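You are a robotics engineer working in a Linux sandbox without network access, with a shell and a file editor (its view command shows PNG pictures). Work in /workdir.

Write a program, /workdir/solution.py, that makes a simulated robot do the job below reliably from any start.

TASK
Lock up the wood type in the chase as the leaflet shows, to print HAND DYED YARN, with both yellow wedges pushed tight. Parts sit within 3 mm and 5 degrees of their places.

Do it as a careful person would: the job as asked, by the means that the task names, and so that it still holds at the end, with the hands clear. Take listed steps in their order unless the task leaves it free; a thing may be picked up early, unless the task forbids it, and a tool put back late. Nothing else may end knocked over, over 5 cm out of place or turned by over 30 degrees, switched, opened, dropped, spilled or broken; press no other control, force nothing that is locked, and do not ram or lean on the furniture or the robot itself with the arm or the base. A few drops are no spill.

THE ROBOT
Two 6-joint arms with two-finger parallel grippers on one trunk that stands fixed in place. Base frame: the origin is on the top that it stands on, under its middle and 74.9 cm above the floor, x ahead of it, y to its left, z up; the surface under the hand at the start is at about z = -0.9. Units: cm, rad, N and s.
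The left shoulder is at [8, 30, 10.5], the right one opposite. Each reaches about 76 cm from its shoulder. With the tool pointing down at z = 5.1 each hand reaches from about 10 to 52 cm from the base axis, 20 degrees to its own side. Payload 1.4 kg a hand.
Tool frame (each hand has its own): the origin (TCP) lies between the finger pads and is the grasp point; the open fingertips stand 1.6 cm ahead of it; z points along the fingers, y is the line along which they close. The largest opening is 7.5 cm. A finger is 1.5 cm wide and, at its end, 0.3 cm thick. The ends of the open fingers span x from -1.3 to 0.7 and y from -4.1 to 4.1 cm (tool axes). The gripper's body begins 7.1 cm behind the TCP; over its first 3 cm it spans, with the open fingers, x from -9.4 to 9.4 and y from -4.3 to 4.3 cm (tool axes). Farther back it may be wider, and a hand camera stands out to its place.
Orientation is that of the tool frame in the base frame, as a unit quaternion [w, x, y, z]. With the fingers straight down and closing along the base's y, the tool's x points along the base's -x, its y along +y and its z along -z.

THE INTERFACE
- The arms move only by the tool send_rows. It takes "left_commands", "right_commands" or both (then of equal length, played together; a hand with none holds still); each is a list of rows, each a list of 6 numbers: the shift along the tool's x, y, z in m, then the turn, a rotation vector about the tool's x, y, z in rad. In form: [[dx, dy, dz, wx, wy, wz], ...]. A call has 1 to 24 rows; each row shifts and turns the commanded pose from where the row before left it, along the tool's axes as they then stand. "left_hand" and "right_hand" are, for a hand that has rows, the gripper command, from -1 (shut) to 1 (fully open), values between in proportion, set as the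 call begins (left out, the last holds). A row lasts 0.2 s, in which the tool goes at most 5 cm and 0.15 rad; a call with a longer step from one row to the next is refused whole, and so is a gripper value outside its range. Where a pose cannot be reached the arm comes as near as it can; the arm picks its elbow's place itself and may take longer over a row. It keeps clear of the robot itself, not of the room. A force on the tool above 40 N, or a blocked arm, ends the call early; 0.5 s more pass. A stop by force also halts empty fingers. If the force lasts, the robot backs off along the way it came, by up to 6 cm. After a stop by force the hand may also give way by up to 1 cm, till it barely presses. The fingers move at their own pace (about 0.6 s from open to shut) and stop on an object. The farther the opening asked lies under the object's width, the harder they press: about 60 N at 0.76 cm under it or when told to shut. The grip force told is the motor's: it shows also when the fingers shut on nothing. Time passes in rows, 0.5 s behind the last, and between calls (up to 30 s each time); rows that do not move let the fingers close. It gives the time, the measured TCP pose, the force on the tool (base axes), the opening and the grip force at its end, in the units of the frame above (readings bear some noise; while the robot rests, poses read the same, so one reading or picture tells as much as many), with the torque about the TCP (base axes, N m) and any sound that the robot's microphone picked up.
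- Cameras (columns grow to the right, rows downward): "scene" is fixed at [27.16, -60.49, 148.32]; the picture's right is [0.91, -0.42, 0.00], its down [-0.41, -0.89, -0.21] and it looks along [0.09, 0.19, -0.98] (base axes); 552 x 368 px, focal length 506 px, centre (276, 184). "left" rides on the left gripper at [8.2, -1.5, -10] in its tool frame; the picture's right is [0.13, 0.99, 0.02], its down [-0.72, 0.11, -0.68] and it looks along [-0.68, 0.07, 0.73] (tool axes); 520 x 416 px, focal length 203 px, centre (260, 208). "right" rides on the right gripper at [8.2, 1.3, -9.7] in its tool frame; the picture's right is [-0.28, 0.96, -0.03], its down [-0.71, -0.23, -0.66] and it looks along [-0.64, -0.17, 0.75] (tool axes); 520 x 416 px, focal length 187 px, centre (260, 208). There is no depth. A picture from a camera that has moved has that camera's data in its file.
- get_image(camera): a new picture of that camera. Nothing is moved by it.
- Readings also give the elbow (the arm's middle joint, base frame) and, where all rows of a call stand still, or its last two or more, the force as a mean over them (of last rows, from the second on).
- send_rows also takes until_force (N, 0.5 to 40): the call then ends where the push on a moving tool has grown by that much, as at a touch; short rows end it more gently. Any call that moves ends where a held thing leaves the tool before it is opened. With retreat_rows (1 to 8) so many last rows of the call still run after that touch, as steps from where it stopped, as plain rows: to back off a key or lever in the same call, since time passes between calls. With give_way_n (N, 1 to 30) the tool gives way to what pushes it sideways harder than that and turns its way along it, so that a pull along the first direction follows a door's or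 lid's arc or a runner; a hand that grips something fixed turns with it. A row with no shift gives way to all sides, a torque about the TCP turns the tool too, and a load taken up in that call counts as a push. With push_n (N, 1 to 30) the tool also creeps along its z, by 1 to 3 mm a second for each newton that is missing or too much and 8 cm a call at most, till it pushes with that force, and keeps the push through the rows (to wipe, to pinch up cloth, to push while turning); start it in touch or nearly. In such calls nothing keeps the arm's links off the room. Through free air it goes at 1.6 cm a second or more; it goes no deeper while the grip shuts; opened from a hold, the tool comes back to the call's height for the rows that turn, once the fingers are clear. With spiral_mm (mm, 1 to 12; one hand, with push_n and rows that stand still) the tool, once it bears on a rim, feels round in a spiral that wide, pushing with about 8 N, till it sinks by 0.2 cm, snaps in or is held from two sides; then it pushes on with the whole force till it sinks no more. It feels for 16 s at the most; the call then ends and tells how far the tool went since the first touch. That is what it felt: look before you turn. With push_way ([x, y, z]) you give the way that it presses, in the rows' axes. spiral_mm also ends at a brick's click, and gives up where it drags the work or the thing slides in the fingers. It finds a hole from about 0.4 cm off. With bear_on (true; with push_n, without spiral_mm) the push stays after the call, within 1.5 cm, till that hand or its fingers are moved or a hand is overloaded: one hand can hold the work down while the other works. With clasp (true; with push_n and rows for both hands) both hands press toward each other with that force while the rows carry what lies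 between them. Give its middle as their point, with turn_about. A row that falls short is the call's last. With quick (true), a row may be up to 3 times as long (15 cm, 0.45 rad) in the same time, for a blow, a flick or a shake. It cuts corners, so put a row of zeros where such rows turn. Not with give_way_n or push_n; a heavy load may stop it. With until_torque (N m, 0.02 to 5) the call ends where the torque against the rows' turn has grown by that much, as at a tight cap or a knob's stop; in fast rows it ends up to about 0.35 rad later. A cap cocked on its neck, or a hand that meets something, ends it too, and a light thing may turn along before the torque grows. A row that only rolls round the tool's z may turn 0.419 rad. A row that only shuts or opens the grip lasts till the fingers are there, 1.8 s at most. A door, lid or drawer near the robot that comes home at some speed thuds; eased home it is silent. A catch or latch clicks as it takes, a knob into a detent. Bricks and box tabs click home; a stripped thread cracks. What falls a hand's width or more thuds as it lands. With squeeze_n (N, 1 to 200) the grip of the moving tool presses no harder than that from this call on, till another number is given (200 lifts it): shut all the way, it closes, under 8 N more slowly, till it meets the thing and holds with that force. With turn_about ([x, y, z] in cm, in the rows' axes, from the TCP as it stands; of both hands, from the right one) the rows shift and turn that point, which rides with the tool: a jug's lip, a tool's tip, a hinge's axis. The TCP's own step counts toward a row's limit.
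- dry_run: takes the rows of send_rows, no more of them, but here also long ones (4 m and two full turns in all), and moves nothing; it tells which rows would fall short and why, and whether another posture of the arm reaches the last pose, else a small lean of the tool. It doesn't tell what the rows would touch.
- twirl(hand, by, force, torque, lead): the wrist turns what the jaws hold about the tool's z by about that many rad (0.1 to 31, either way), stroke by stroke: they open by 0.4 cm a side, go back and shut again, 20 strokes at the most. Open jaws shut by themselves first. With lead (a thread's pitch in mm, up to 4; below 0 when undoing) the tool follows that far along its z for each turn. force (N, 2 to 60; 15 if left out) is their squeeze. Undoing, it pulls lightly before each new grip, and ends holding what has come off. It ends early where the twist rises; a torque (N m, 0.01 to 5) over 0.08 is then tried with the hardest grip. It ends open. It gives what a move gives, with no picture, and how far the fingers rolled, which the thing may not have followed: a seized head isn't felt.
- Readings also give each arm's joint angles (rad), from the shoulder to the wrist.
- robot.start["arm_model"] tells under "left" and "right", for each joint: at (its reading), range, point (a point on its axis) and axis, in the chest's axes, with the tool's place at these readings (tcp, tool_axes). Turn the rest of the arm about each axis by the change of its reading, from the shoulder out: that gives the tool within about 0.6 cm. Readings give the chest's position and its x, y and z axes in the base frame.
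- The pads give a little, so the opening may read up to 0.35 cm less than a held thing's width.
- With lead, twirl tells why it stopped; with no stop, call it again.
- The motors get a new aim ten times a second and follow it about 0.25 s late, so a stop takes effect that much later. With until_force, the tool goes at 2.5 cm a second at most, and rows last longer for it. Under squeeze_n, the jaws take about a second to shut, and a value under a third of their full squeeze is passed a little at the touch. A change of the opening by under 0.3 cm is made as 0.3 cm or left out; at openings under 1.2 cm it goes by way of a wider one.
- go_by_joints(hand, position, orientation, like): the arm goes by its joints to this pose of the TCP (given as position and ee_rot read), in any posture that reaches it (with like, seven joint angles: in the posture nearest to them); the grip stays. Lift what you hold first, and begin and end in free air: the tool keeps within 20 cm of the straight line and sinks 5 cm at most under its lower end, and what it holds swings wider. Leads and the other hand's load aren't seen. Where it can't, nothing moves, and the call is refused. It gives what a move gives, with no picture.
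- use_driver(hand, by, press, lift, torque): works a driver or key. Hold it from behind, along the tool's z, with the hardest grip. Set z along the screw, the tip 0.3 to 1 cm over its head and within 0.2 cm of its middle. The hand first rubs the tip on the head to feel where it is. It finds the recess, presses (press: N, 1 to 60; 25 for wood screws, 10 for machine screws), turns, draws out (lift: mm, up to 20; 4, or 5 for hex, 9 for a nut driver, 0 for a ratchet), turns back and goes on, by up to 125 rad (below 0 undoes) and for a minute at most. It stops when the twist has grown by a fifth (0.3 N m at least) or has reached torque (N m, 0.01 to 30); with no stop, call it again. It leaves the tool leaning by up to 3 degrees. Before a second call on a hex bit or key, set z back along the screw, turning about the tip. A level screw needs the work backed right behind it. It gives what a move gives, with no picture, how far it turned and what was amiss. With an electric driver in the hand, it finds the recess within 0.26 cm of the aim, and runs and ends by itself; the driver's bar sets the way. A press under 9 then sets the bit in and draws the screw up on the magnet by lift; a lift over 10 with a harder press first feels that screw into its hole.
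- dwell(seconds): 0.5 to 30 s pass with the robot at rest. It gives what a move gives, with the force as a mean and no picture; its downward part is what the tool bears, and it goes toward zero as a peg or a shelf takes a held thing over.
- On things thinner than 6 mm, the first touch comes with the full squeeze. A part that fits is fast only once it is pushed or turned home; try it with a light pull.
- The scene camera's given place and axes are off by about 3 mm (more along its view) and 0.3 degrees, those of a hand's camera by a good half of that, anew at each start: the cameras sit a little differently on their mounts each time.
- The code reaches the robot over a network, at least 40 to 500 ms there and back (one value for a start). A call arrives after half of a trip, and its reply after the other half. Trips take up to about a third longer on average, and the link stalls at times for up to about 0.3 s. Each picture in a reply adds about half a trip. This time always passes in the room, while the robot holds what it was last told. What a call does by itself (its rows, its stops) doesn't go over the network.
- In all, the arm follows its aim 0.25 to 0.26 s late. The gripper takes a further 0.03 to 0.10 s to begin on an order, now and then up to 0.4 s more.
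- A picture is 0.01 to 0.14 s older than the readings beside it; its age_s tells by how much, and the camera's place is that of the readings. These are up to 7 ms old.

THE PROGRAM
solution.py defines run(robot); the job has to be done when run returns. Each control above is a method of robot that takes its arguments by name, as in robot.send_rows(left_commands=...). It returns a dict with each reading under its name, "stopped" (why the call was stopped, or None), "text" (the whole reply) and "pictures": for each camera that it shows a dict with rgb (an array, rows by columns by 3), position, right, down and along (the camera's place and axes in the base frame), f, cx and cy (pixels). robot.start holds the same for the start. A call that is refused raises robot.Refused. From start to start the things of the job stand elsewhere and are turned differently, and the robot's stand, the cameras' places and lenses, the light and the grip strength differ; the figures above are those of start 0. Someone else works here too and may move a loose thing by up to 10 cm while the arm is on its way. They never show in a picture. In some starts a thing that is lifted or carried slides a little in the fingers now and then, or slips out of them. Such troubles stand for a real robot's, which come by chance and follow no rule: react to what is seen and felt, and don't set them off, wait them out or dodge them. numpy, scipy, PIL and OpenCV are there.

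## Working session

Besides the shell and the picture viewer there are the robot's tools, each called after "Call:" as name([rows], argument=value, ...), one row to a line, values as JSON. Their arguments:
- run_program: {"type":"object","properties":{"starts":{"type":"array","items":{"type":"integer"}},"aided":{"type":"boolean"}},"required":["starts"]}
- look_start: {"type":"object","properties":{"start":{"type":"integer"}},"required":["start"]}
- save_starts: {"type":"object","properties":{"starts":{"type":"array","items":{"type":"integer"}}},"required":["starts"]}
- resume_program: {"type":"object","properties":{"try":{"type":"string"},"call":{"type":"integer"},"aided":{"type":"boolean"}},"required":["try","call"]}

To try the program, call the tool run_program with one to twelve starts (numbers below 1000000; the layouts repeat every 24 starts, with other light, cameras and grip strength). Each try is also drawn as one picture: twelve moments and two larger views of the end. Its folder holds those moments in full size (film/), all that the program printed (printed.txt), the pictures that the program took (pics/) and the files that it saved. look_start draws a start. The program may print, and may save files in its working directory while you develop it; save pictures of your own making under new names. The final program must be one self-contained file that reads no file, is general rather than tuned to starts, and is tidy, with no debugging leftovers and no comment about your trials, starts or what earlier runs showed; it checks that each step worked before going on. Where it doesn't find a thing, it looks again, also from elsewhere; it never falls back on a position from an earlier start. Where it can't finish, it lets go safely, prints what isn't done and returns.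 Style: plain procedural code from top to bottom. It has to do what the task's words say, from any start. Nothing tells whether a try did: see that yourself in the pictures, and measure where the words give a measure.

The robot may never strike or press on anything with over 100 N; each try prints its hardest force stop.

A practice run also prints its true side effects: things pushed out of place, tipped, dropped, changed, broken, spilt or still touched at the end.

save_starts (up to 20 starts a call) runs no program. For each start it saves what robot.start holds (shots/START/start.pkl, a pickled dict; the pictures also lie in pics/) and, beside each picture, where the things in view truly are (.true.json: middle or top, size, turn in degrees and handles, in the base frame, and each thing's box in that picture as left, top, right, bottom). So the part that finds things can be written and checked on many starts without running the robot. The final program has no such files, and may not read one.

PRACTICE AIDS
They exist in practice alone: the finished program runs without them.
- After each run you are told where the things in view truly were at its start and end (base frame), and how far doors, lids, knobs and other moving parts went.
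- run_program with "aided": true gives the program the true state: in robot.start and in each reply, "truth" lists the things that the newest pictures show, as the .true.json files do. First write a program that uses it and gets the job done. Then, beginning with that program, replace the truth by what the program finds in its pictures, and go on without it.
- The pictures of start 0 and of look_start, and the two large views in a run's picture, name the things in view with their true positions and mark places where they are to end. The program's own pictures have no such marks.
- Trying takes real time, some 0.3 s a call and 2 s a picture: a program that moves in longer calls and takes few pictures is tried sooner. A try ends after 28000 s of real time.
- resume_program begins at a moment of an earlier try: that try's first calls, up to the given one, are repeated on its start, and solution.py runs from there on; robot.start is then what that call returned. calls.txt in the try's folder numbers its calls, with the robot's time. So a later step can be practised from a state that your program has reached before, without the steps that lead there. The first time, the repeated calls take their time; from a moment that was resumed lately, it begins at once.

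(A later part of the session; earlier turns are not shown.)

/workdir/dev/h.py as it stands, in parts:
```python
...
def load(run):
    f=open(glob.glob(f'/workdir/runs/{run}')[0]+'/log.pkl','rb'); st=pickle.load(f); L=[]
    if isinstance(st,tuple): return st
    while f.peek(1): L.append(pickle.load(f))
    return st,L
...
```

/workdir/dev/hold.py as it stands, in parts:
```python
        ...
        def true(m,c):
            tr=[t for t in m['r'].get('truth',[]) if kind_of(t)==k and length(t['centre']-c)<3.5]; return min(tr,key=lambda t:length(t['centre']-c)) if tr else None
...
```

```bash
cd /workdir; cat src/p7*.py; ls runs/045_start86/film; cat runs/045_start86/pics/000_right.json; cat runs/045_start86/pics/000_left.json
```

```text
# ---------------------------------------------------------------- finding the leaflet and the chase

def leaflet_pairs(margin):
    """Pairs of points on and beside the leaflet, of which the first is the whiter."""
    panels = [(u, v) for u in (0.135, 0.375, 0.615, 0.855) for v in (0.43, 0.725)] + [(0.255, 0.16), (0.735, 0.16)] * 2
    pairs = [[(u + side, v), (u, v)] for u, v in panels for side in (0.105, -0.105)]
    du, dv = margin / LEAFLET_WIDTH, margin / LEAFLET_HEIGHT
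    pairs += [[(t, dv), (t, -dv)] for t in np.linspace(0.05, 0.95, 10)]
    for t in np.linspace(0.05, 0.95, 5):
        pairs += [[(du, t), (-du, t)], [(1 - du, t), (1 + du, t)], [(0.5 + t / 2, 1 - dv), (0.5 + t / 2, 1 + dv)]]
    u, v = np.reshape(pairs, (-1, 2)).T
    return apply(spin(0, -LEAFLET_LEAN), np.c_[(u - 0.5) * LEAFLET_WIDTH, 0 * u, v * LEAFLET_HEIGHT])


def chase_pairs(margin):
    """Pairs of points beside and on the chase, of which the first is the brighter."""
    pairs = []
    for edge in edge_points(rectangle(*OUTSIDE), 2.5, 0, 0, 0, 0):
        pairs += [[edge[:2] + margin * edge[2:4], edge[:2] - depth * edge[2:4]] for depth in (margin, 5)]
    pairs += [[(x, 10.2), (x + 7 * np.sign(x), 10.2)] for x in (-2.6, -2.2, -1.3, -0.5, 0.5, 1.3, 2.2, 2.6)]
    return np.c_[np.reshape(pairs, (-1, 2)), np.full(2 * len(pairs), 1.3)]


def soften(view):
    return Record(frame=view.frame, f=view.f, centre=view.centre, image=cv2.GaussianBlur(view.image, (0, 0), 1.3))


def pair_scores(views, channel, points, poses):
    """How clearly the pairs differ in one colour, for each pose (x, y, yaw, size)."""
    frames = shift(0, 0, job.x[LEVEL]) @ at_spot(poses) @ scaled(poses[:, 3])
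    scores = 0
    for view in views:
        values = sample(view.image, pixels(view, inverse(view.frame) @ frames, points))
        bright, dark = values[:, ::2], values[:, 1::2]
        seen = np.minimum(bright[..., 3], dark[..., 3]) > 0.99
        scores = scores + (seen * np.tanh((bright[..., channel] - dark[..., channel]) / 0.35)).mean(1)
    return scores


def refine_pose(views, channel, pairs, starts, margin):
    """Climbs from each start to the pose at which the pairs differ most, and returns the best."""
    found = []
    for pose in starts:
        for step in (1, 1, 0.6, 0.6, 0.3, 0.3, 0.15, 0.1):
            poses = pose + lattice(*[[-1, 0, 1]] * 4) * [1, 1, 0.05, 0.04] * step
            poses[:, 3] = np.clip(poses[:, 3], 0.88, 1.14)
            scores = pair_scores(views, channel, pairs(max(margin, step)), poses)
            pose = poses[scores.argmax()]
        found.append((scores.max(), pose))
    return max(found, key=lambda entry: entry[0])[1]


def seek_pose(views, channel, pairs, middle, reach):
    best = []
    for yaw in np.radians(np.arange(0, 360, 7.5)):
        poses = lattice(middle[0] + spread(reach[0], 2), middle[1] + spread(reach[1], 2), [yaw], [1])
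        scores = pair_scores(views, channel, pairs(1.3), poses)
        best.append((scores.max(), poses[scores.argmax()]))
    best.sort(key=lambda entry: -entry[0])
    return refine_pose(views, channel, pairs, [pose for _, pose in best[:10]], 0.5)


FEET = [rectangle(7.4, 20.4) + [6, 30], rectangle(7.4, 20.4) + [6, -30], rectangle(9, 9)]


def set_fixtures(margin):
    """The solids that stay where they are: the leaflet with its prop, and the robot's feet."""
    width, height = LEAFLET_WIDTH * job.leaflet[3] + 3 * margin, LEAFLET_HEIGHT * job.leaflet[3] + 2 * margin
    depth = height * np.sin(LEAFLET_LEAN) + 1
    board = prism(rectangle(width, depth) + [0, depth / 2], -1, height * np.cos(LEAFLET_LEAN))
    board[0] = [0, -np.cos(LEAFLET_LEAN), np.sin(LEAFLET_LEAN), -margin]
    feet = [prism(foot, -1, 2.1) for foot in FEET]
    job.fixtures = np.array([board @ inverse(shift(0, 0, job.x[LEVEL]) @ at_spot(job.leaflet))] + feet)


# ---------------------------------------------------------------- finding the parts

def mosaic(views, top):
    """The edges of several views on one level plane, and the frame of its first pixel."""
    nadirs = np.round(apply(inverse(table_frame()), np.array([view.frame[:3, 3] for view in views]))[:, :2]).astype(int)
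    corner, side = nadirs.min(0) - 30, 60 * GRAIN + 1
    total = np.zeros((*(np.ptp(nadirs, axis=0)[::-1] * GRAIN + side), 3), np.float32)
    aside = np.linspace(-30, 30, side) ** 2
    for view, nadir in zip(views, nadirs):
        flat = flatten(view, table_frame() @ shift(*nadir), top, 30)
        height = flat.eye[2] - top
        weight = np.clip((view.f * height / (height ** 2 + aside + aside[:, None]) - 2.7) / 4, 0, 1)
        column, row = (nadir - nadirs.min(0)) * GRAIN
        total[row:row + side, column:column + side] += np.dstack([flat.field[..., 2:], flat.free]) * weight[..., None]
    return total[..., :2] / (total[..., 2:] + 0.1), table_frame() @ shift(*corner)


def proposals(views, shapes, taken):
    """The frames at which the top face of one of the shapes fits, outside the taken outlines, best first."""
    fields = {}
    for top in {shape.top for shape in shapes}:
        field, frame = mosaic(views, top)
        for outline in taken:
            cv2.fillConvexPoly(field, np.round((grown(outline, 0.35) - frame[:2, 3])
                                               * GRAIN / job.x[SIZE]).astype(np.int32), 0)
        fields[top] = cv2.GaussianBlur(field, (0, 0), 0.8)
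    radius = max(length(shape.outline).max() for shape in shapes)
    half = int(radius * GRAIN) + 1
    best, best_yaw = np.zeros((2, field.shape[0] - 2 * half, field.shape[1] - 2 * half), np.float32)
    for shape in shapes:
        edges = shape.edges[shape.edges[:, 5] > 0]
        doubled = (edges[:, 2] + 1j * edges[:, 3]) ** 2
        weights = 1 - (doubled * doubled.mean().conjugate()).real * (radius < 4)
        for yaw in np.linspace(0, shape.period, int(shape.period * radius / 0.55), endpoint=False):
            points, normals = (edges[:, [0, 2]] + 1j * edges[:, [1, 3]]).T * np.exp(1j * yaw)
            kernel = np.zeros((2 * half + 1, 2 * half + 1, 2), np.float32)
            np.add.at(kernel, tuple(np.round(np.array([points.imag, points.real]) * GRAIN + half).astype(int)),
                      np.c_[(normals ** 2).real, (normals ** 2).imag] * weights[:, None] / weights.sum())
            scores = cv2.matchTemplate(fields[shape.top], kernel, cv2.TM_CCORR)
            best_yaw[scores > best] = yaw
            best = np.maximum(best, scores)
    rows, columns = np.nonzero((best == cv2.dilate(best, np.ones((21, 21)))) & (best > 0.14))
    spots = np.c_[(columns + half) / GRAIN, (rows + half) / GRAIN, best_yaw[rows, columns]]
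    return frame @ at_spot(spots[np.argsort(-best[rows, columns])[:300]])


def mean_colour(view, to_camera, points):
    values = sample(view.image, pixels(view, to_camera, points))
    return values[:, 3] @ values[:, :3] / (values[:, 3].sum() + 1e-9)


def tint_misfit(kind, colour, around):
    low, high = TINTS["letter" if kind in LETTERS else kind.split()[0]]
    tint = np.r_[colour[0], -np.diff(colour), (colour - around) @ [[1, 1], [0, 0], [0, -1]]]
    return min(0.7 * abs(tint - np.clip(tint, low, high)).sum(),
               0.02 if colour[2] > -0.1 else 0.08 if colour[1] > -0.1 else 0.25)


def oddness(kind, spot):
    """What speaks against a find: lying far from the chase, or being a block when all letters are known."""
    far = length(spot[:2] - job.middle) - 48
    return 0.015 * max(far, 0) + 0.1 * ("block" in kind and sum(thing.kind in LETTERS for thing in job.things) >= 14)


def close_ups(views, frame, shape):
    """The views that show the surroundings of a frame, flattened, latest first."""
    flats = []
    for view in views[::-1]:
        grain = sharpness(view, frame)
        if grain > 3 and sample(view.image, pixels(view, inverse(view.frame) @ frame, shape.face))[:, 3].mean() > 0.45:
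            flat = flatten(view, frame, shape.top, abs(shape.outline).max(0) + 5)
            flat.view, flat.weight = view, min(grain / 4 - 0.6, 1.3)
            flats.append(flat)
    return flats[:3] + sorted(flats[3:], key=lambda flat: -flat.weight)[:4]


def second_opinion(flat, kind, spot, score):
    """What to add to a match's score. A stick's edges end, unlike those of the table or of a patch of light.
    A letter stands on a block, which is yellower than its face."""
    shape = SHAPES[kind]
    if kind in FAMILIES[1]:
        return min(0.65 * score - match_scores(flat, shape, spot_of(at_spot(spot) @ shift([-6, 6])))[0].max(), 0)
    if kind not in LETTERS:
        return 0
    sides = np.repeat([0.22, -0.22], len(shape.edges))
    edges = np.tile(shape.edges, (2, 1))
    points = apply(at_spot(spot), np.c_[edges[:, :2] + sides[:, None] * edges[:, 2:4], 0 * sides])
    yellow = sample(flat.image, points[:, :2] * GRAIN + flat.half) @ [1, 0, -1, 0]
    block = match_scores(flat, shape.block, spot[None])[0][0]
    return 0.15 * min(unit(yellow - yellow.mean()) @ unit(sides) - 0.5, 0.25) + 0.3 * min(block - 0.35, 0.1)


def evidence(flats, kind, spot):
    """How well all the close-ups, and the latest alone, show a part near a spot."""
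    shape, frame, results = SHAPES[kind], flats[0].frame, []
    ring = np.c_[shape.edges[:, :2] + 2 * shape.edges[:, 2:4], np.ones(len(shape.edges))]
    for flat in flats:
        found, score, share = best_match(flat, shape, spot[None],
                                         edges_in_view(flat.view, shape, frame @ at_spot(spot))[1])
        to_camera = inverse(flat.view.frame) @ frame @ at_spot(found)
        results.append([max(2 * share - 0.9, 0) * flat.weight, score + second_opinion(flat, kind, found, score), *found,
                        *mean_colour(flat.view, to_camera, shape.face), *mean_colour(flat.view, to_camera, ring)])
    weights, values = np.array(results)[:, 0] + 1e-9, np.array(results)[:, 1:]
    finds = []
    for shares in (weights, np.clip(2.2 - np.cumsum(weights) + weights, 0, weights)):
        weight, mean = shares.sum(), shares @ values / shares.sum()
        spot = spot_of(frame @ at_spot(mean[1:4]))
        score = mean[0] * weight / (weight + 0.05) - tint_misfit(kind, mean[4:7], mean[7:]) - oddness(kind, spot)
        finds.append(Record(kind=kind, spot=spot, weight=weight, score=score))
    return finds


def identify(flats, kinds):
    """Which of the kinds the close-ups show best, and by how much it leads the next kind or way round. The latest
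    close-ups alone may decide, as the part may be new there."""
    guesses = []
    for kind in kinds:
        shape = SHAPES[kind]
        radius = length(shape.outline).max()
        for turn in np.arange(0, shape.period - 1, np.pi if radius > 4 else np.pi / 2):
            spots = lattice(spread(0.24 * radius, 0.33), spread(0.2 * radius, 0.28),
                            turn + spread(0.9 / radius, 0.46 / radius))
            total = sum(flat.weight * np.multiply(*match_scores(flat, shape, spots)) for flat in flats)
            guesses.append((total.max(), kind, spots[total.argmax()]))
    guesses.sort(key=lambda guess: -guess[0])
    always, lately = (sorted(finds, key=lambda find: -find.score)
                      for finds in zip(*(evidence(flats, kind, spot)
                                         for _, kind, spot in guesses[:5 + len(kinds) // 4])))
    best, *others = lately if lately[0].score * lately[0].weight / 2.2 - 0.15 > always[0].score else always
    rivals = [find.score for find in others if best.kind in NEEDED or find.kind in NEEDED]
    best.lead, best.outline = best.score - max(rivals, default=0), footprint(best.kind, best.spot)
    return best


def footprint(kind, spot, margin=0):
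    return apply(at_spot(spot), np.c_[grown(SHAPES[kind].outline * job.x[SIZE], margin), np.zeros(4)])[:, :2]


def overlap(first, second, share=0.2):
    """Whether more than a share of one of two four-sided outlines lies in the other."""
    if (first.min(0) > second.max(0)).any() or (second.min(0) > first.max(0)).any():
        return False
    u, v = lattice(*[np.linspace(0.04, 0.96, 13)] * 2).T
    blend = np.c_[(1 - u) * (1 - v), u * (1 - v), u * v, (1 - u) * v]
    return any((((blend @ a)[:, None] - b) * outward(b) @ [1, 1] < 0).all(1).mean() > share
               for a, b in ((first, second), (second, first)))


def discover(views, kinds, known):
    """The parts of these kinds that the views show beside the known things, best first."""
    taken = [footprint(thing.kind, job.x[thing.slot[:3]]) for thing in known] + FEET + job.phantoms
    frames = proposals(views, [SHAPES[kind] for kind in kinds], taken)
    frames = [near for near in frames[distance_to(job.fixtures[0], frames[:, :3, 3]) > -0.5]
              if not any(overlap(footprint(kinds[0], spot_of(near)), other) for other in taken)]
    finds = [identify(flats, kinds) for near in frames[:min(8 + 2 * len(views), 45)]
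             if (flats := close_ups(views, near, SHAPES[kinds[0]]))]
    kept = []
    for find in sorted(finds, key=lambda find: -find.score):
        if not any(overlap(find.outline, other) for other in taken):
            # the shadow or the side of another thing can pass for a part
            find.score -= 0.1 * any(overlap(footprint(find.kind, find.spot, 0.5), other, 0.01) for other in taken)
            taken += [find.outline] * int(find.score > 0.4)
            kept.append(find)
    return sorted(kept, key=lambda find: -find.score)


def discover_letters(view):
    """Adds the letters that a view shows for the first time, or more clearly as another letter."""
    sure = [thing for thing in job.things if thing.kind not in LETTERS or thing.seen == job.looks and thing.score > 0.6]
    matches = []
    for find in discover([view], LETTERS, sure):
        rivals = [thing for thing in job.things if overlap(find.outline, footprint(thing.kind, job.x[thing.slot[:3]]))]
        if find.score > 0.48 and all(find.score > thing.score + 0.02 for thing in rivals):
            for thing in rivals:
                forget(thing)
            thing = new_thing(find.kind, find.spot, 4, find.score)
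            matches.append((thing, shape_frame(thing)))
    view.frame = None
    correct(view, matches)
    view.frame = camera_frame(view)


def go_over(views):
    """Learns from views once more, with what is known by now."""
    now = [arm.q for arm in job.arms]
    for view in views:
        note_joints(view.arm, view.q)
        view.frame = None
        take_in(view)
    for arm, q in zip(job.arms, now):
        note_joints(arm, q)


def upright_kind(thing):
    return thing.kind.split(" fallen")[0]


def lacking(kind):
    return NEEDED.count(kind) - sum(upright_kind(thing) == kind for thing in job.things)


def take_stock(views, families=FAMILIES, but=None):
    """Adds the things that the views show beside the known ones. Returns the finds that want a closer look."""
    doubtful = []
    for kinds in families:
        faint = []
        for find in discover(views, kinds, [thing for thing in job.things if thing is not but]):
            wanted = lacking(find.kind) > 0
            sure = find.score > 0.55 and find.weight > 1.2 and find.lead > 0.04
            if find.score > (0.45 if wanted else 0.55 if find.kind in NEEDED else 0.37
                             if find.kind in LETTERS else 0.45) and find.weight > 0.4:
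                lay(new_thing(find.kind, find.spot, 0.3, find.score), find.spot)
                doubtful += [find] * (not sure and (find.kind in NEEDED or find.kind[0] == "O"))
            elif find.score > (0.3 if wanted else 0.4):
                faint.append(find)
        doubtful += faint[:2 * sum(lacking(kind) for kind in kinds if lacking(kind) > 0)]
    return sorted(doubtful, key=lambda find: -find.score)


# ---------------------------------------------------------------- looking about

def random_postures():
    """Postures with the hand a little above the parts, to look from or to go by."""
    q = job.chance.uniform([-2.5, -0.6, 0.55, -1.3, -0.7, -1.95], [2.5, 1.5, 2.7, 0.45, 0.7, 1.95], (40000, 6))
    q[:, 3] += np.pi - q[:, 1] - q[:, 2]
    height = links(job.arms[0], q)[3][:, 2, 3]
    return q[(slack(q) > 0.05) & (height > 9) & (height < 28)]


def view_quality(arm, postures, points):
    """From 0 to about 1.5: how well the arm's camera would show each point from each posture."""
    cameras = true_links(arm, postures, job.x)[3] @ arm.mount
    free = sample(arm.window, pixels(arm.lens, inverse(cameras), points))[..., 0]
    rays = cameras[:, None, :3, 3] - points
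    grain = arm.lens.f * rays[..., 2] / (rays ** 2).sum(-1)
    return free * np.interp(grain, [3.5, 7, 12], [0, 1, 1.5])


def look_from_best(choices):
    """Goes to the best posture that has a clear way and looks. choices holds (arm, postures, their worth)."""
    ranked = []
    for arm, postures, worth in choices:
        worth = (worth * (arm.side * postures[:, 0] > -1.5) * (1 if arm.at_work else 0.6)
                 / (1 + 0.08 * length(postures - arm.q)))
        best = np.argsort(-worth)[:150]
        points, radii = arm_balls(arm, true_links(arm, postures[best], job.x), 7.5)
        safe = (clearance(arm, postures[best], 7.5) > 2.5) & ((points[..., 2] - radii).min(1) > job.x[LEVEL] + 6.5)
        ranked += [(worth[i], arm, postures[i]) for i in best[safe] if worth[i] > 0]
    for _, arm, posture in sorted(ranked, key=lambda entry: -entry[0])[:18:3]:
        try:
            travel(arm, posture, None if arm.held else 7.5)
            return look(arm)
        except Trouble:
            note("look failed")
            recover(arm)
    return None


def look_closely(spot, views=(), apart=8, side=(0, 0, 1)):
    """A close view of a spot, if there is one, from one side and so far apart from the given views."""
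    target = np.r_[spot[:2], job.x[LEVEL] + 2]
    earlier = np.reshape([view.frame[:3, 3] for view in views], (-1, 3))
    choices = []
    for arm in job.arms:
        eyes = (links(arm, job.postures)[3] @ arm.mount)[:, :3, 3]
        quality = view_quality(arm, job.postures, target + lattice([-3, 0, 3], [-3, 0, 3], [0])).mean(1)
        facing = np.maximum(unit(eyes - target) @ side, 0) ** (3 - 2 * side[2])
        choices.append((arm, job.postures, quality * facing * cdist(eyes, earlier).min(1, initial=apart)))
    return look_from_best(choices)


def read_letter(thing, views):
    """Which letter the views show where a known one lies; None if they do not show that spot."""
    known, flats = job.things, close_ups(views, shape_frame(thing), thing.shape)
    job.things = [other for other in known if other is not thing]
    find = identify(flats, LETTERS) if flats else None
    job.things = known
    return find


def contradicts(find, thing):
    if find is None or find.score < 0.4 or find.lead < 0.06 * (lacking(thing.kind) >= 0):
        return False
    return find.kind != thing.kind or abs(wrap(find.spot[2] - job.x[thing.slot[2]], thing.shape.period)) > 0.6


def read_again(thing):
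    """Decides from several sides which letter a block bears, and which way round it lies."""
    views = []
    for _ in range(3):
        views += filter(None, [look_closely(job.x[thing.slot[:3]], views)])
    find = read_letter(thing, views)
    note("read again", thing.kind, job.x[thing.slot[:3]], find and (find.kind, find.spot, find.score, find.lead))
    if contradicts(find, thing):
        forget(thing)
        thing = new_thing(find.kind, find.spot, 0.3, find.score)
        lay(thing, find.spot)
    thing.certain = True


def scene_view():
    return new_view(job.robot.get_image(camera="scene")["pictures"]["scene"], None)


def sweep(middle, radius):
    """Yields view after view of the table round a middle, each of what is least seen so far. Places at which the
    scene camera shows something come first."""
    scene = scene_view()
    colours = scene.image[..., :3]
    busy = length(cv2.GaussianBlur(colours, (0, 0), 1.5) - cv2.GaussianBlur(colours, (0, 0), 5))
    ground = lattice(spread(radius, radius / 14), spread(radius, radius / 14), [0])
    ground = ground[length(ground) <= radius] + [*middle, job.x[LEVEL] + 2]
    behind = (apply(inverse(at_spot(job.leaflet)), ground)[:, 1] > 0) & (distance_to(job.fixtures[0], ground) < 1)
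    ground = ground[~behind & (cdist(ground[:, :2], [arm.base[:2, 3] for arm in job.arms]).min(1) < 80)]
    busy = sample(cv2.dilate(busy, np.ones((15, 15)))[..., None], pixels(scene, inverse(scene.frame), ground))[:, 0]
    unseen = np.interp(busy, [0.1, 0.25], [0.15, 1]) / (1 + (length(ground[:, :2] - middle) / (0.85 * radius)) ** 8)
    options = []
    for arm in job.arms:
        postures = job.postures[length(links(arm, job.postures)[3][:, :2, 3] - middle) < 45][:3500]
        options.append((arm, postures, view_quality(arm, postures, ground).clip(0, 1)))
    while view := look_from_best([(arm, postures, quality @ unseen) for arm, postures, quality in options]):
        unseen = unseen * (1 - 0.8 * view_quality(view.arm, view.q[None], ground)[0].clip(0, 1))
        yield view


def begin(robot):
    job.robot, job.chance, job.looks = robot, np.random.default_rng(0), 0
    job.x, job.cov, job.things = np.zeros(0), np.zeros((0, 0)), []
    job.steps, job.failed, job.phantoms, job.lost = leaflet_steps(), [], [], []
    new_states([-0.45, 1], [0.5, 0.05])
    job.arms = [new_arm("left", 1, robot.start), new_arm("right", -1, robot.start)]
    job.postures = random_postures()
    for arm in job.arms:
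        arm.lens = new_view(robot.start["pictures"][arm.name], arm)
        arm.window = cv2.erode(arm.lens.image[..., 3], np.ones((31, 31)), borderValue=0)[..., None]


def label_score(views, pose):
    """How much redder than the wall beside it the chase's HEAD label would be."""
    frame = shift(0, 0, job.x[LEVEL]) @ at_spot(pose) @ scaled(pose[3])
    points = lattice([WALL_TOP], 10.2 + spread(1, 0.5), [-2.8, -2, 2, 2.8, -8, -6, 6, 8])[:, ::-1]
    values = np.reshape([sample(view.image, pixels(view, inverse(view.frame) @ frame, points)) for view in views],
                        (-1, 5, 2, 4, 4))
    redness = np.median(values[..., 0] - values[..., 1], 3) @ [1, -1]
    seen = values[..., 3].min((1, 2, 3)) > 0.99
    return np.tanh(redness.max(1) / 0.25) @ seen / (seen.sum() + 1)


def find_chase(views, middle, reach):
    """The chase's spot."""
    pose = seek_pose(views, 0, chase_pairs, middle, (reach, reach))
    poses = [refine_pose(views, 0, chase_pairs, [pose + [0, 0, k * np.pi / 2, 0]], 0.5) for k in range(4)]
    return max(poses, key=lambda pose: label_score(views, pose))[:3]


def survey():
    """Finds the leaflet, so as to keep clear of it, then the chase and the parts."""
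    scenes = [soften(new_view(job.robot.start["pictures"]["scene"], None))]
    job.leaflet = seek_pose(scenes, 2, leaflet_pairs, (48, 0), (42, 74))
    set_fixtures(2)
    park_both()
    scenes.append(soften(scene_view()))
    job.leaflet = seek_pose(scenes, 2, leaflet_pairs, (48, 0), (42, 74))
    set_fixtures(2)
    middle = job.middle = find_chase(scenes, (at_spot(job.leaflet) @ shift(0, -20))[:2, 3], 20)[:2]
    note("leaflet", job.leaflet, "chase", middle)
    views, round_trip = [], sweep(middle, 55)
    for view in islice(round_trip, 20):
        views.append(view)
        discover_letters(view)
    for arm in job.arms:
        sight_fingers(arm, [arm.lens] + [view for view in views if view.arm is arm])
    go_over(views)
    soft = [soften(view) for view in views]
    job.leaflet = refine_pose(soft + scenes, 2, leaflet_pairs, [job.leaflet], 0.4)
    set_fixtures(0.5)
    job.chase = new_thing("chase", find_chase(soft + scenes, middle, 12), 0.3)
    note("leaflet", job.leaflet, "chase", job.x[job.chase.slot[:3]], job.x[:2])
    checked = []
    for attempt in range(5):
        for thing in job.things:
            if thing is not job.chase:
                forget(thing)
        doubtful = [find for find in take_stock(views) if all(length((find.spot - spot)[:2]) > 3 for spot in checked)]
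        note("stock", len(views), [k for k in set(NEEDED) if lacking(k)], [(f.kind, f.spot[:2].round(), round(f.score, 2), round(f.weight, 1), round(f.lead, 2)) for f in doubtful])
        complete = all(lacking(kind) <= 0 for kind in NEEDED)
        go_over(views[-20:])
        if complete and not doubtful or attempt == 4:
            break
        for find in doubtful[:5]:
            checked.append(find.spot)
            for _ in range(2):
                views += filter(None, [look_closely(find.spot, views)])
        views += islice(round_trip, 0 if complete else 6)
    job.easy = easy_ground()
    job.ground = np.vstack([job.x[thing.slot[:2]] for thing in job.things] + FEET)
    note("things", *[f"{t.kind}:{t.score:.2f}" for t in job.things])
00_0s.png
01_34s.png
02_74s.png
03_141s.png
04_185s.png
05_325s.png
06_405s.png
07_598s.png
08_789s.png
09_956s.png
10_1067s.png
11_1124s.png
{"position": [32.67, -28.09, 21.71], "right": [0.1541, 0.9877, 0.0286], "down": [0.7425, -0.1349, 0.6561], "along": [0.6518, -0.0798, -0.7541], "f": 187.4, "cx": 260.0, "cy": 208.0, "age_s": 0.024}{"position": [32.52, 28.05, 21.1], "right": [-0.1056, 0.9944, -0.0024], "down": [0.7108, 0.0771, 0.6992], "along": [0.6955, 0.072, -0.7149], "f": 168.4, "cx": 260.0, "cy": 208.0, "age_s": 0.046}
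```

```bash
cd /workdir; python - <<'E'
from PIL import Image
import glob
fs=['000_scene','000_left','000_right','003_scene','004_scene','009_left','012_left','015_left','018_left']
W,H=552,416
m=Image.new('RGB',(W*3,H*3))
for i,f in enumerate(fs):
    m.paste(Image.open(f'runs/045_start86/pics/{f}.png'),((i%3)*W,(i//3)*H))
m.save('v/a.png')
E
```

```text
(no output)
```

View /workdir/v/a.png

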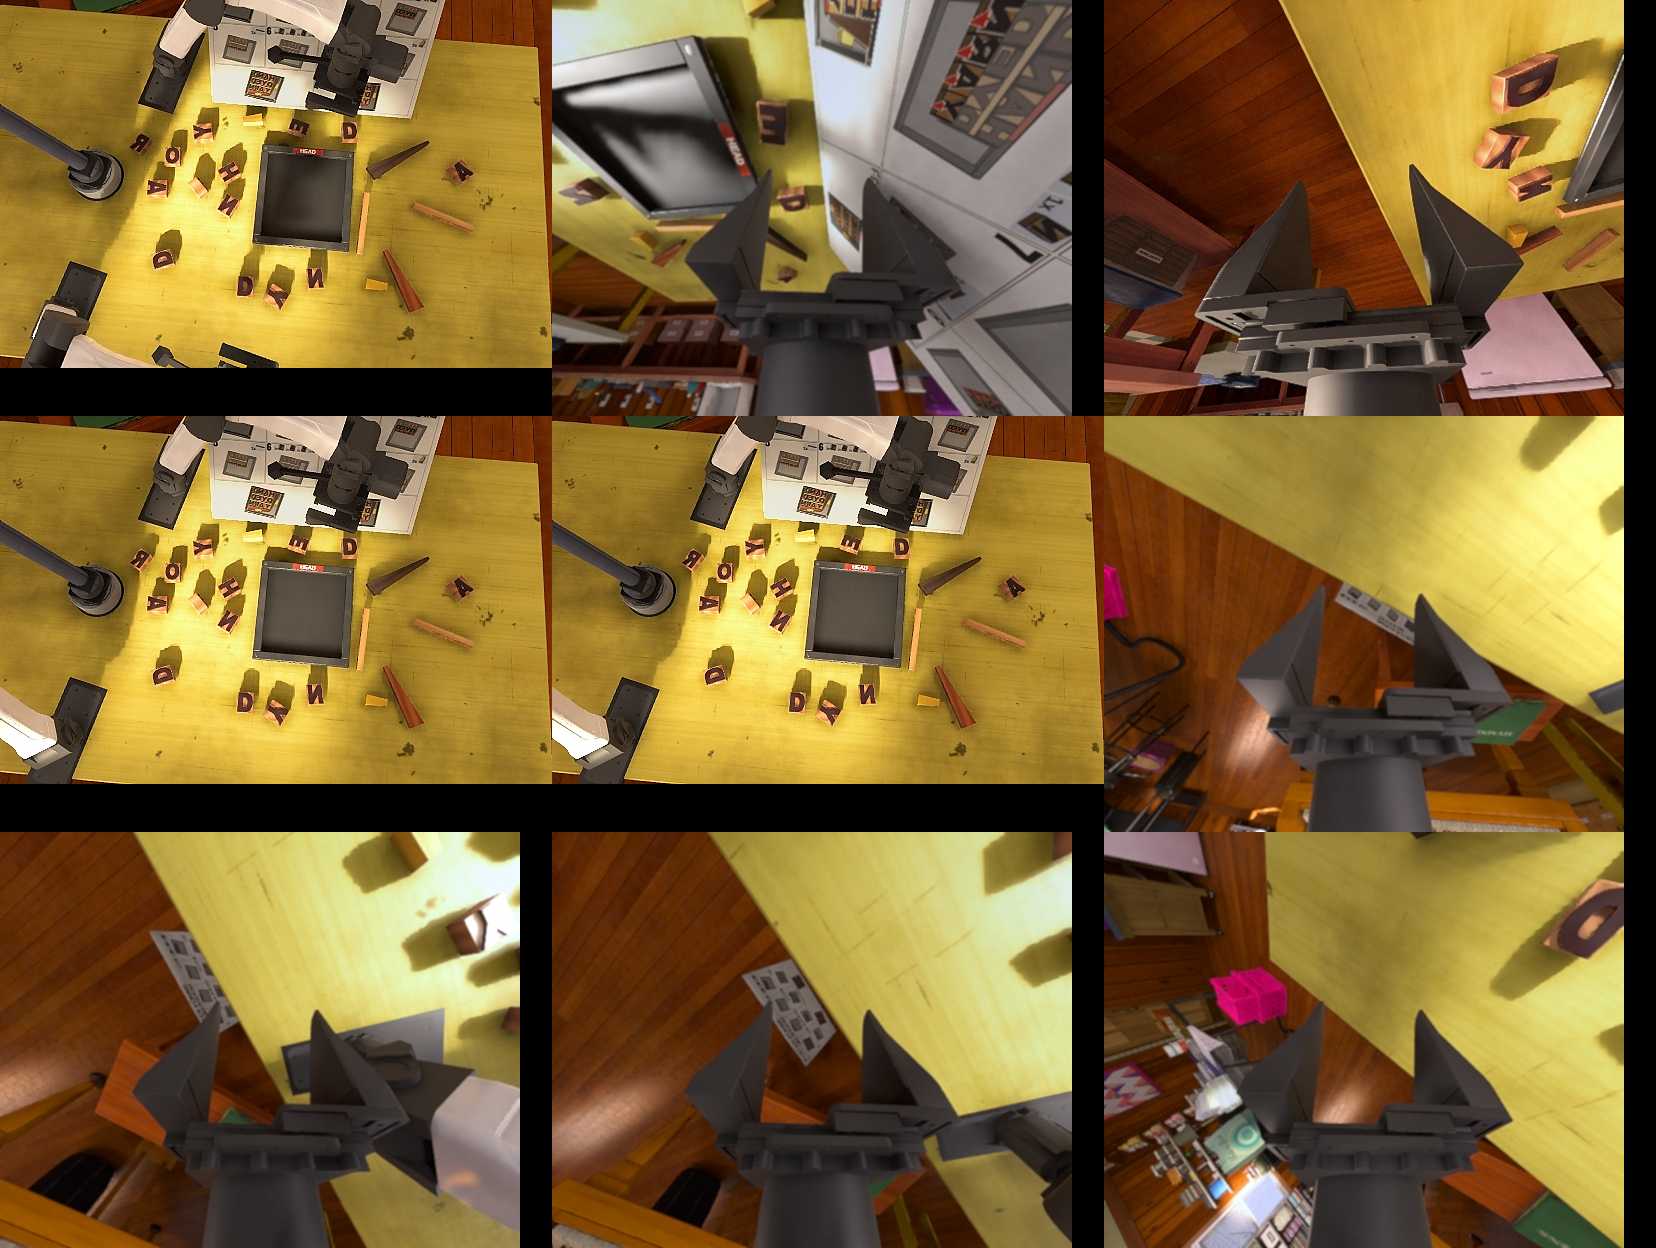

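```bash
cd /workdir; ls shots | tr '\n' ' '; ls shots/0; ls dev; cat dev/h.py | head -80
```

```text
0 1 10 11 12 13 14 15 16 17 18 19 2 20 21 22 23 24 25 26 27 28 29 3 30 31 32 33 34 35 36 37 38 39 4 40 41 42 43 44 45 46 47 48 49 5 50 51 52 53 54 55 56 57 58 59 6 7 8 9 pics
start.pkl
all.sh
at.py
b1.py
b1.sh
b2.py
b3.py
b4.py
b5.py
b6.py
b7.py
ba.py
build.py
c1.py
c2.py
c3.py
c4.py
c5.py
c6.py
cm.py
cu.py
d1.py
e1.py
e2.py
e3.py
e4.py
ed.py
end.py
err.py
f1.py
f2.py
f3.py
f4.py
f5.py
f6.py
far.py
fit0.py
fits.pkl
g1.py
grips.py
h.py
hold.py
k0.py
k1.py
leaf.py
lf.py
lib0.py
lint.py
m_blind.py
m_drag.py
m_drop.py
m_dry.py
m_inject.py
m_one.py
m_perch.py
m_roll.py
m_survey.py
mv.py
pm.py
q1.py
q2.py
q3.py
q4.py
q5.py
r1.py
roll.py
s1.py
s1.sh
s2.py
s3.py
sg.py
short.py
show.py
slide.py
solution_037.py.txt
solution_038.py.txt
solution_045.py.txt
t1.py
t2.py
t3.py
t4.py
t5.py
t6.py
tail.py
tr.py
u.py
ver.py
verm.py
w1.py
w2.py
wrap.py
x1.py
x2.py
y1.py
y2.py
y3.py
y4.py
y5.py
y6.py
y7.py
y8.py
y9.py
z1.py
z2.py
z3.py
z4.py
z5.py
z6.py
z7.py
import os; os.environ['OMP_NUM_THREADS']='1'; os.environ['OPENBLAS_NUM_THREADS']='1'
import glob,pickle,time,sys,json
sys.path.insert(0,'/workdir/dev')
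from u import grid,truth
for _f in sorted(glob.glob('/workdir/src/p*.py')): exec(compile(open(_f).read(),_f,'exec'))
np.set_printoptions(precision=2,suppress=True,linewidth=170)
def kind_of(t): return t['name'][7].upper() if 'letter' in t['name'] else dict(i='chase',f='strip',d='dark taper',r='red taper',w='wedge').get(t['name'][0],t['name'])
YAW0={'dark taper':180}
def true_things(layout,L=()):
    T={}
    for t in [t for l in L for t in l['r'].get('truth',[])]+[t for s in range(layout%24,60,24) for c in('scene','left','right') for t in json.load(open(f'/workdir/shots/{s}/pics/000_{c}.true.json'))['things']]:
        if not any(k[0]==t['name'] and np.hypot(k[1]-t['centre'][0],k[2]-t['centre'][1])<.5 for k in T): T[(t['name'],*t['centre'][:2])]=t
    T=list(T.values()); c=[t for t in T if 'chase' in t['name']][0]; s=sum(c['size'][:2])/42.38
    z=np.mean([[t['foot_top_z'][0],t['foot_top_z'][1]-SHAPES[kind_of(t)].top*s,t['centre'][2]-SHAPES[kind_of(t)].top*s/2] for t in T])
    return [(kind_of(t),np.r_[t['centre'][:2],np.radians(t['yaw']+YAW0.get(kind_of(t),0))]) for t in T],s,z
def fake(start):
    job.x=np.zeros(0); job.cov=np.zeros((0,0)); job.things=[]; new_states([-.4,1],[.6,.05])
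    job.arms=[new_arm('left',1,start),new_arm('right',-1,start)]; job.scene_bracket=new_errors([.3,.3,.005,.5,.005,.005]); job.fixtures=np.zeros((0,6,4)); job.looks=0
RUNS=[('008_start24',24),('008_start5',5),('008_start17',17),('005_start13',13),('004_start3',3)]
def rgbof(flat): return np.clip((np.exp(flat.image[...,:3])-.12)*255*flat.image[...,3:],0,255).astype(np.uint8)
def overlay(view,k=1.5,rot=True):
    im=cv2.resize(view.rgb,None,fx=k,fy=k,interpolation=cv2.INTER_CUBIC)
    im[cv2.resize(cv2.morphologyEx(view.image[...,3],cv2.MORPH_GRADIENT,np.ones((2,2))),im.shape[1::-1])>.4]=(0,0,255)
    for t in job.things:
        fr=shape_frame(t); p,sh=edges_in_view(view,t.shape,fr,t)
        for u in pixels(view,inverse(camera_frame(view))@fr,p[sh]):
            if abs(u).max()<3000: cv2.circle(im,tuple(np.round(((u+.5)*k-.5)*16).astype(int)),10,(0,255,0) if t.seen==job.looks else (0,200,255),-1,cv2.LINE_AA,4)
    return np.ascontiguousarray(im[::-1,::-1]) if rot else im
def note(*a): print(*[f"{v:.2f}" if isinstance(v, float) else v for v in a])
def load(run):
    f=open(glob.glob(f'/workdir/runs/{run}')[0]+'/log.pkl','rb'); st=pickle.load(f); L=[]
    if isinstance(st,tuple): return st
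    while f.peek(1): L.append(pickle.load(f))
    return st,L
def pic(l):
    k,p=next(iter(l['r']['pictures'].items())); return {**p,'rgb':cv2.imdecode(p['rgb'],1)}
class Stub:
    """kinematics only"""
    class Refused(Exception): pass
    def __init__(s,start): s.start=start; s.r={k:v for k,v in start.items()}; s.r.update(stopped=None,text=''); s.rows=0; s.calls=0
    def setq(s,arm,q): s.r[arm.name+'_joint angles']=[-arm.side*q[0],q[1],0,q[2],q[3],np.pi/2+arm.side*q[4],arm.side*q[5]]
    def get_image(s,camera): return dict(pictures={camera:s.start['pictures'][camera]},text='')
    def send_rows(s,**kw):
        s.calls+=1
        for arm in job.arms:
            if arm.name+'_commands' in kw:
                T=links(arm,arm.aim)[3]; rows=np.array(kw[arm.name+'_commands']); s.rows+=len(rows)
                assert len(rows)<=24 and length(rows[:,:3]).max()<.05 and length(rows[:,3:]).max()<.15 and np.isfinite(rows).all()
                for r in rows:
                    S=shift(*r[:3]*100); S[:3,:3]=Rotation.from_rotvec(r[3:]).as_matrix(); T=T@S
                s.setq(arm,solve_joints(arm,T))
                if arm.name+'_hand' in kw: s.r[arm.name+'_finger_gap']=s.gap(arm,3.75*(kw[arm.name+'_hand']+1))
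        return dict(s.r)
    def gap(s,arm,g): return g
def truths(L,upto=None):
    """latest true spot of everything, from an aided log"""
    T=[]
    for l in L[:upto]:
        for t in l.get('r',{}).get('truth',[]):
            k=kind_of(t); sp=np.r_[t['centre'][:2],np.radians(t['yaw']+YAW0.get(k,0))]
            if not any(k==a and length((sp-b)[:2])<.3 for a,b in T): T.append((k,sp))
    return T
def logged_views(L):
    for l in L:
        if 'r' not in l: continue
        if l['name']!='get_image':
            if 'right_joint angles' in l['r']: take_readings(l['r'])
        elif l['kw']['camera']!='scene': yield new_view(pic(l),job.arms[l['kw']['camera']=='right'])
def nearest(T,kind,spot):
    k,sp=min(T,key=lambda t:length((t[1]-spot)[:2])); d=spot-sp; d[2]=np.degrees(wrap(d[2],SHAPES[k].period)); return k,d
def colour_map(views,mid,R=52,res=4,marks=True):
    P=lattice(spread(R,1/res)[::-1],spread(R,1/res),[0])[:,[1,0,2]]+[*mid,job.x[LEVEL]+2]; n=int(np.sqrt(len(P))); S=np.zeros((len(P),3)); W=np.zeros(len(P))+1e-6; G=np.zeros(len(P))
    for v in views:
        uv=pixels(v,inverse(v.frame),P); r=v.frame[:3,3]-P; g=v.f*r[:,2]/(r**2).sum(1)*(sample(v.image,uv)[:,3]>.99); w=g**4; S+=sample(v.rgb,uv)*w[:,None]; W+=w; G=np.maximum(G,g)
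    im=(S/W[:,None]*np.where(G>4,1,.6)[:,None]).reshape(n,n,3).astype(np.uint8).copy()
    for t in job.things if marks else []:
        p=(apply(shape_frame(t),np.c_[t.shape.outline,np.zeros(4)])[:,:2]-mid)*[res,-res]+n//2; cv2.polylines(im,[(p*16).astype(np.int32)],True,(0,255,0),1,cv2.LINE_AA,4); cv2.putText(im,t.kind[:2],tuple(p.max(0).astype(int)),0,.35,(0,255,255))
    return im
def at_call(st,L,i):
    """job as it was just before log entry i was made (estimates only)"""
```

Call:
save_starts(starts=[84,85,86])

```text
shots/84: start.pkl, pics/000_scene.true.json, pics/000_right.true.json, pics/000_left.true.json
shots/85: start.pkl, pics/000_scene.true.json, pics/000_right.true.json, pics/000_left.true.json
shots/86: start.pkl, pics/000_scene.true.json, pics/000_right.true.json, pics/000_left.true.json
```

```bash
cd /workdir; cat dev/lf.py; cat dev/leaf.py | head -40; python - <<'E'
import json
for c in ('scene','left'):
    for t in json.load(open(f'shots/86/pics/000_{c}.true.json'))['things']:
        if 'leaf' in t['name'] or 'chase' in t['name']: print(t)
E
nproc; free -g
```

```text
import cv2,numpy as np,glob,sys,os
from multiprocessing import Pool
cv2.setNumThreads(1)
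sift=cv2.SIFT_create(1500)
def feats(im): return sift.detectAndCompute(cv2.cvtColor(im,cv2.COLOR_BGR2GRAY),None)
if not os.path.exists('v/leafref.png'):
    im=cv2.imread('runs/037_start61/film/11_2296s.png'); H=cv2.getPerspectiveTransform(np.float32([[156,128],[292,52],[330,156],[210,236]]),np.float32([[0,0],[420,0],[420,297],[0,297]]))
    cv2.imwrite('v/leafref.png',cv2.warpPerspective(im,H,(420,297),flags=cv2.INTER_CUBIC))
ref=cv2.imread('v/leafref.png'); k0,d0=feats(ref)
def best(run):
    B=(0,None,None)
    for f in sorted(glob.glob(f'runs/{run}/pics/*.png'))[::2]:
        if 'scene' in f: continue
        im=cv2.imread(f); k,d=feats(im)
        if len(k)<20: continue
        m=[a for a,b in cv2.BFMatcher().knnMatch(d,d0,k=2) if a.distance<.85*b.distance]
        if len(m)<10: continue
        H,ok=cv2.findHomography(np.float32([k[a.queryIdx].pt for a in m]),np.float32([k0[a.trainIdx].pt for a in m]),cv2.RANSAC,4)
        n=len({k0[a.trainIdx].pt for a,o in zip(m,ok) if o}) if H is not None else 0
        if n>B[0]: B=(n,f,cv2.warpPerspective(im,H,(420,297),flags=cv2.INTER_CUBIC))
    return B
R=Pool(2).map(best,sys.argv[1:]); print([r[:2] for r in R])
ims=[r[2] for r in R]; cv2.imwrite('v/leafbest.png',max(R,key=lambda r:r[0])[2]); ims+=[ims[0]*0]*(-len(ims)%3)
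cv2.imwrite('v/a.png',np.vstack([np.hstack(ims[i:i+3]) for i in range(0,len(ims),3)]))
import sys,time; sys.path.insert(0,'/workdir/dev')
from u import *
def make_view(pic):
    return dict(rgb=pic['rgb'],p=np.array(pic['position'],float),R=np.array([pic['right'],pic['down'],pic['along']],float),f=pic['f'],c=np.array([pic['cx']-.5,pic['cy']-.5]))
def project(view,X):
    d=(X-view['p'])@view['R'].T
    return view['c']+view['f']*d[...,:2]/np.maximum(d[...,2:],1e-3)
def sample(img,uv):
    flat=np.clip(uv.reshape(-1,2),-9,9999).astype(np.float32); n=len(flat)
    flat=np.concatenate([flat,np.zeros((-n%1024,2),np.float32)]).reshape(-1,1024,2)
    out=cv2.remap(img,flat,None,cv2.INTER_LINEAR,borderMode=cv2.BORDER_CONSTANT)
    return out.reshape((-1,)+img.shape[2:])[:n].reshape(uv.shape[:-1]+img.shape[2:])
def placed(poses,pts):
    c,s=np.cos(poses[...,2:3]),np.sin(poses[...,2:3])
    return np.stack([poses[...,0:1]+c*pts[...,0]-s*pts[...,1],poses[...,1:2]+s*pts[...,0]+c*pts[...,1],0*c+pts[...,2]],-1)
def leaf_pairs(W=42,H=29.7,lean=.5):
    pairs=[]
    for u,v in [(u,v) for u in(.135,.375,.615,.855) for v in(.43,.725)]+[(.255,.16),(.735,.16)]*2:
        pairs+=[((u-.105,v),(u,v)),((u+.105,v),(u,v))]
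    for t in np.linspace(.05,.95,10):
        pairs+=[((t,.02),(t,-.03))]
    for t in np.linspace(.05,.95,5):
        pairs+=[((.015,t),(-.02,t)),((.985,t),(1.02,t)),((.5+t/2,.97),(.5+t/2,1.03))]
    a=np.array(pairs)
    return np.stack([(a[...,0]-.5)*W,a[...,1]*H*np.sin(lean),a[...,1]*H*np.cos(lean)-.5],-1).reshape(-1,3)
def lscore(view,img,poses,pts):
    v=sample(img,project(view,placed(poses,pts))).reshape(len(poses),-1,2,2)
    seen=v[...,1].min(-1)>.99
    return (seen*(np.clip((v[...,0,0]-v[...,1,0])/.25,-1,1)*np.clip(v[...,0,0]/.5,0,1))).mean(1)
def lattice(*axes): return np.stack(np.meshgrid(*axes,indexing='ij'),-1).reshape(-1,len(axes))
def find_leaflet(view):
    w=view['rgb'].min(2).astype(np.float32)/255
    img=np.dstack([cv2.GaussianBlur(w,(0,0),2),np.ones_like(w)]); pts=leaf_pairs()
    best=[]
    for yaw in np.radians(np.arange(0,360,6)):
        poses=lattice(np.arange(10,90,2.),np.arange(-70,70,2.),[yaw]); s=lscore(view,img,poses,pts); best.append((s.max(),poses[s.argmax()]))
    out=[]
    for s,pose in sorted(best,key=lambda b:-b[0])[:6]:
        for k in (1,.4,.15):
            poses=pose+lattice(*[np.arange(-3,4)]*3)*[.6,.6,.025]*k; s=lscore(view,img,poses,pts); pose=poses[s.argmax()]
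{'name': 'iron chase', 'centre': [44.5, 9.4, 0.7], 'size': [20.4, 22.0, 1.7], 'yaw': 13.0, 'tilt': 0, 'foot_top_z': [-0.1, 1.6], 'box': [252, 144, 354, 252]}
{'name': 'iron chase', 'centre': [44.5, 9.4, 0.7], 'size': [20.4, 22.0, 1.7], 'yaw': 13.0, 'tilt': 0, 'foot_top_z': [-0.1, 1.6], 'box': [0, 35, 208, 220]}
2
               total        used        free      shared  buff/cache   available
Mem:               3           0           3           0           0           3
Swap:              0           0           0
```

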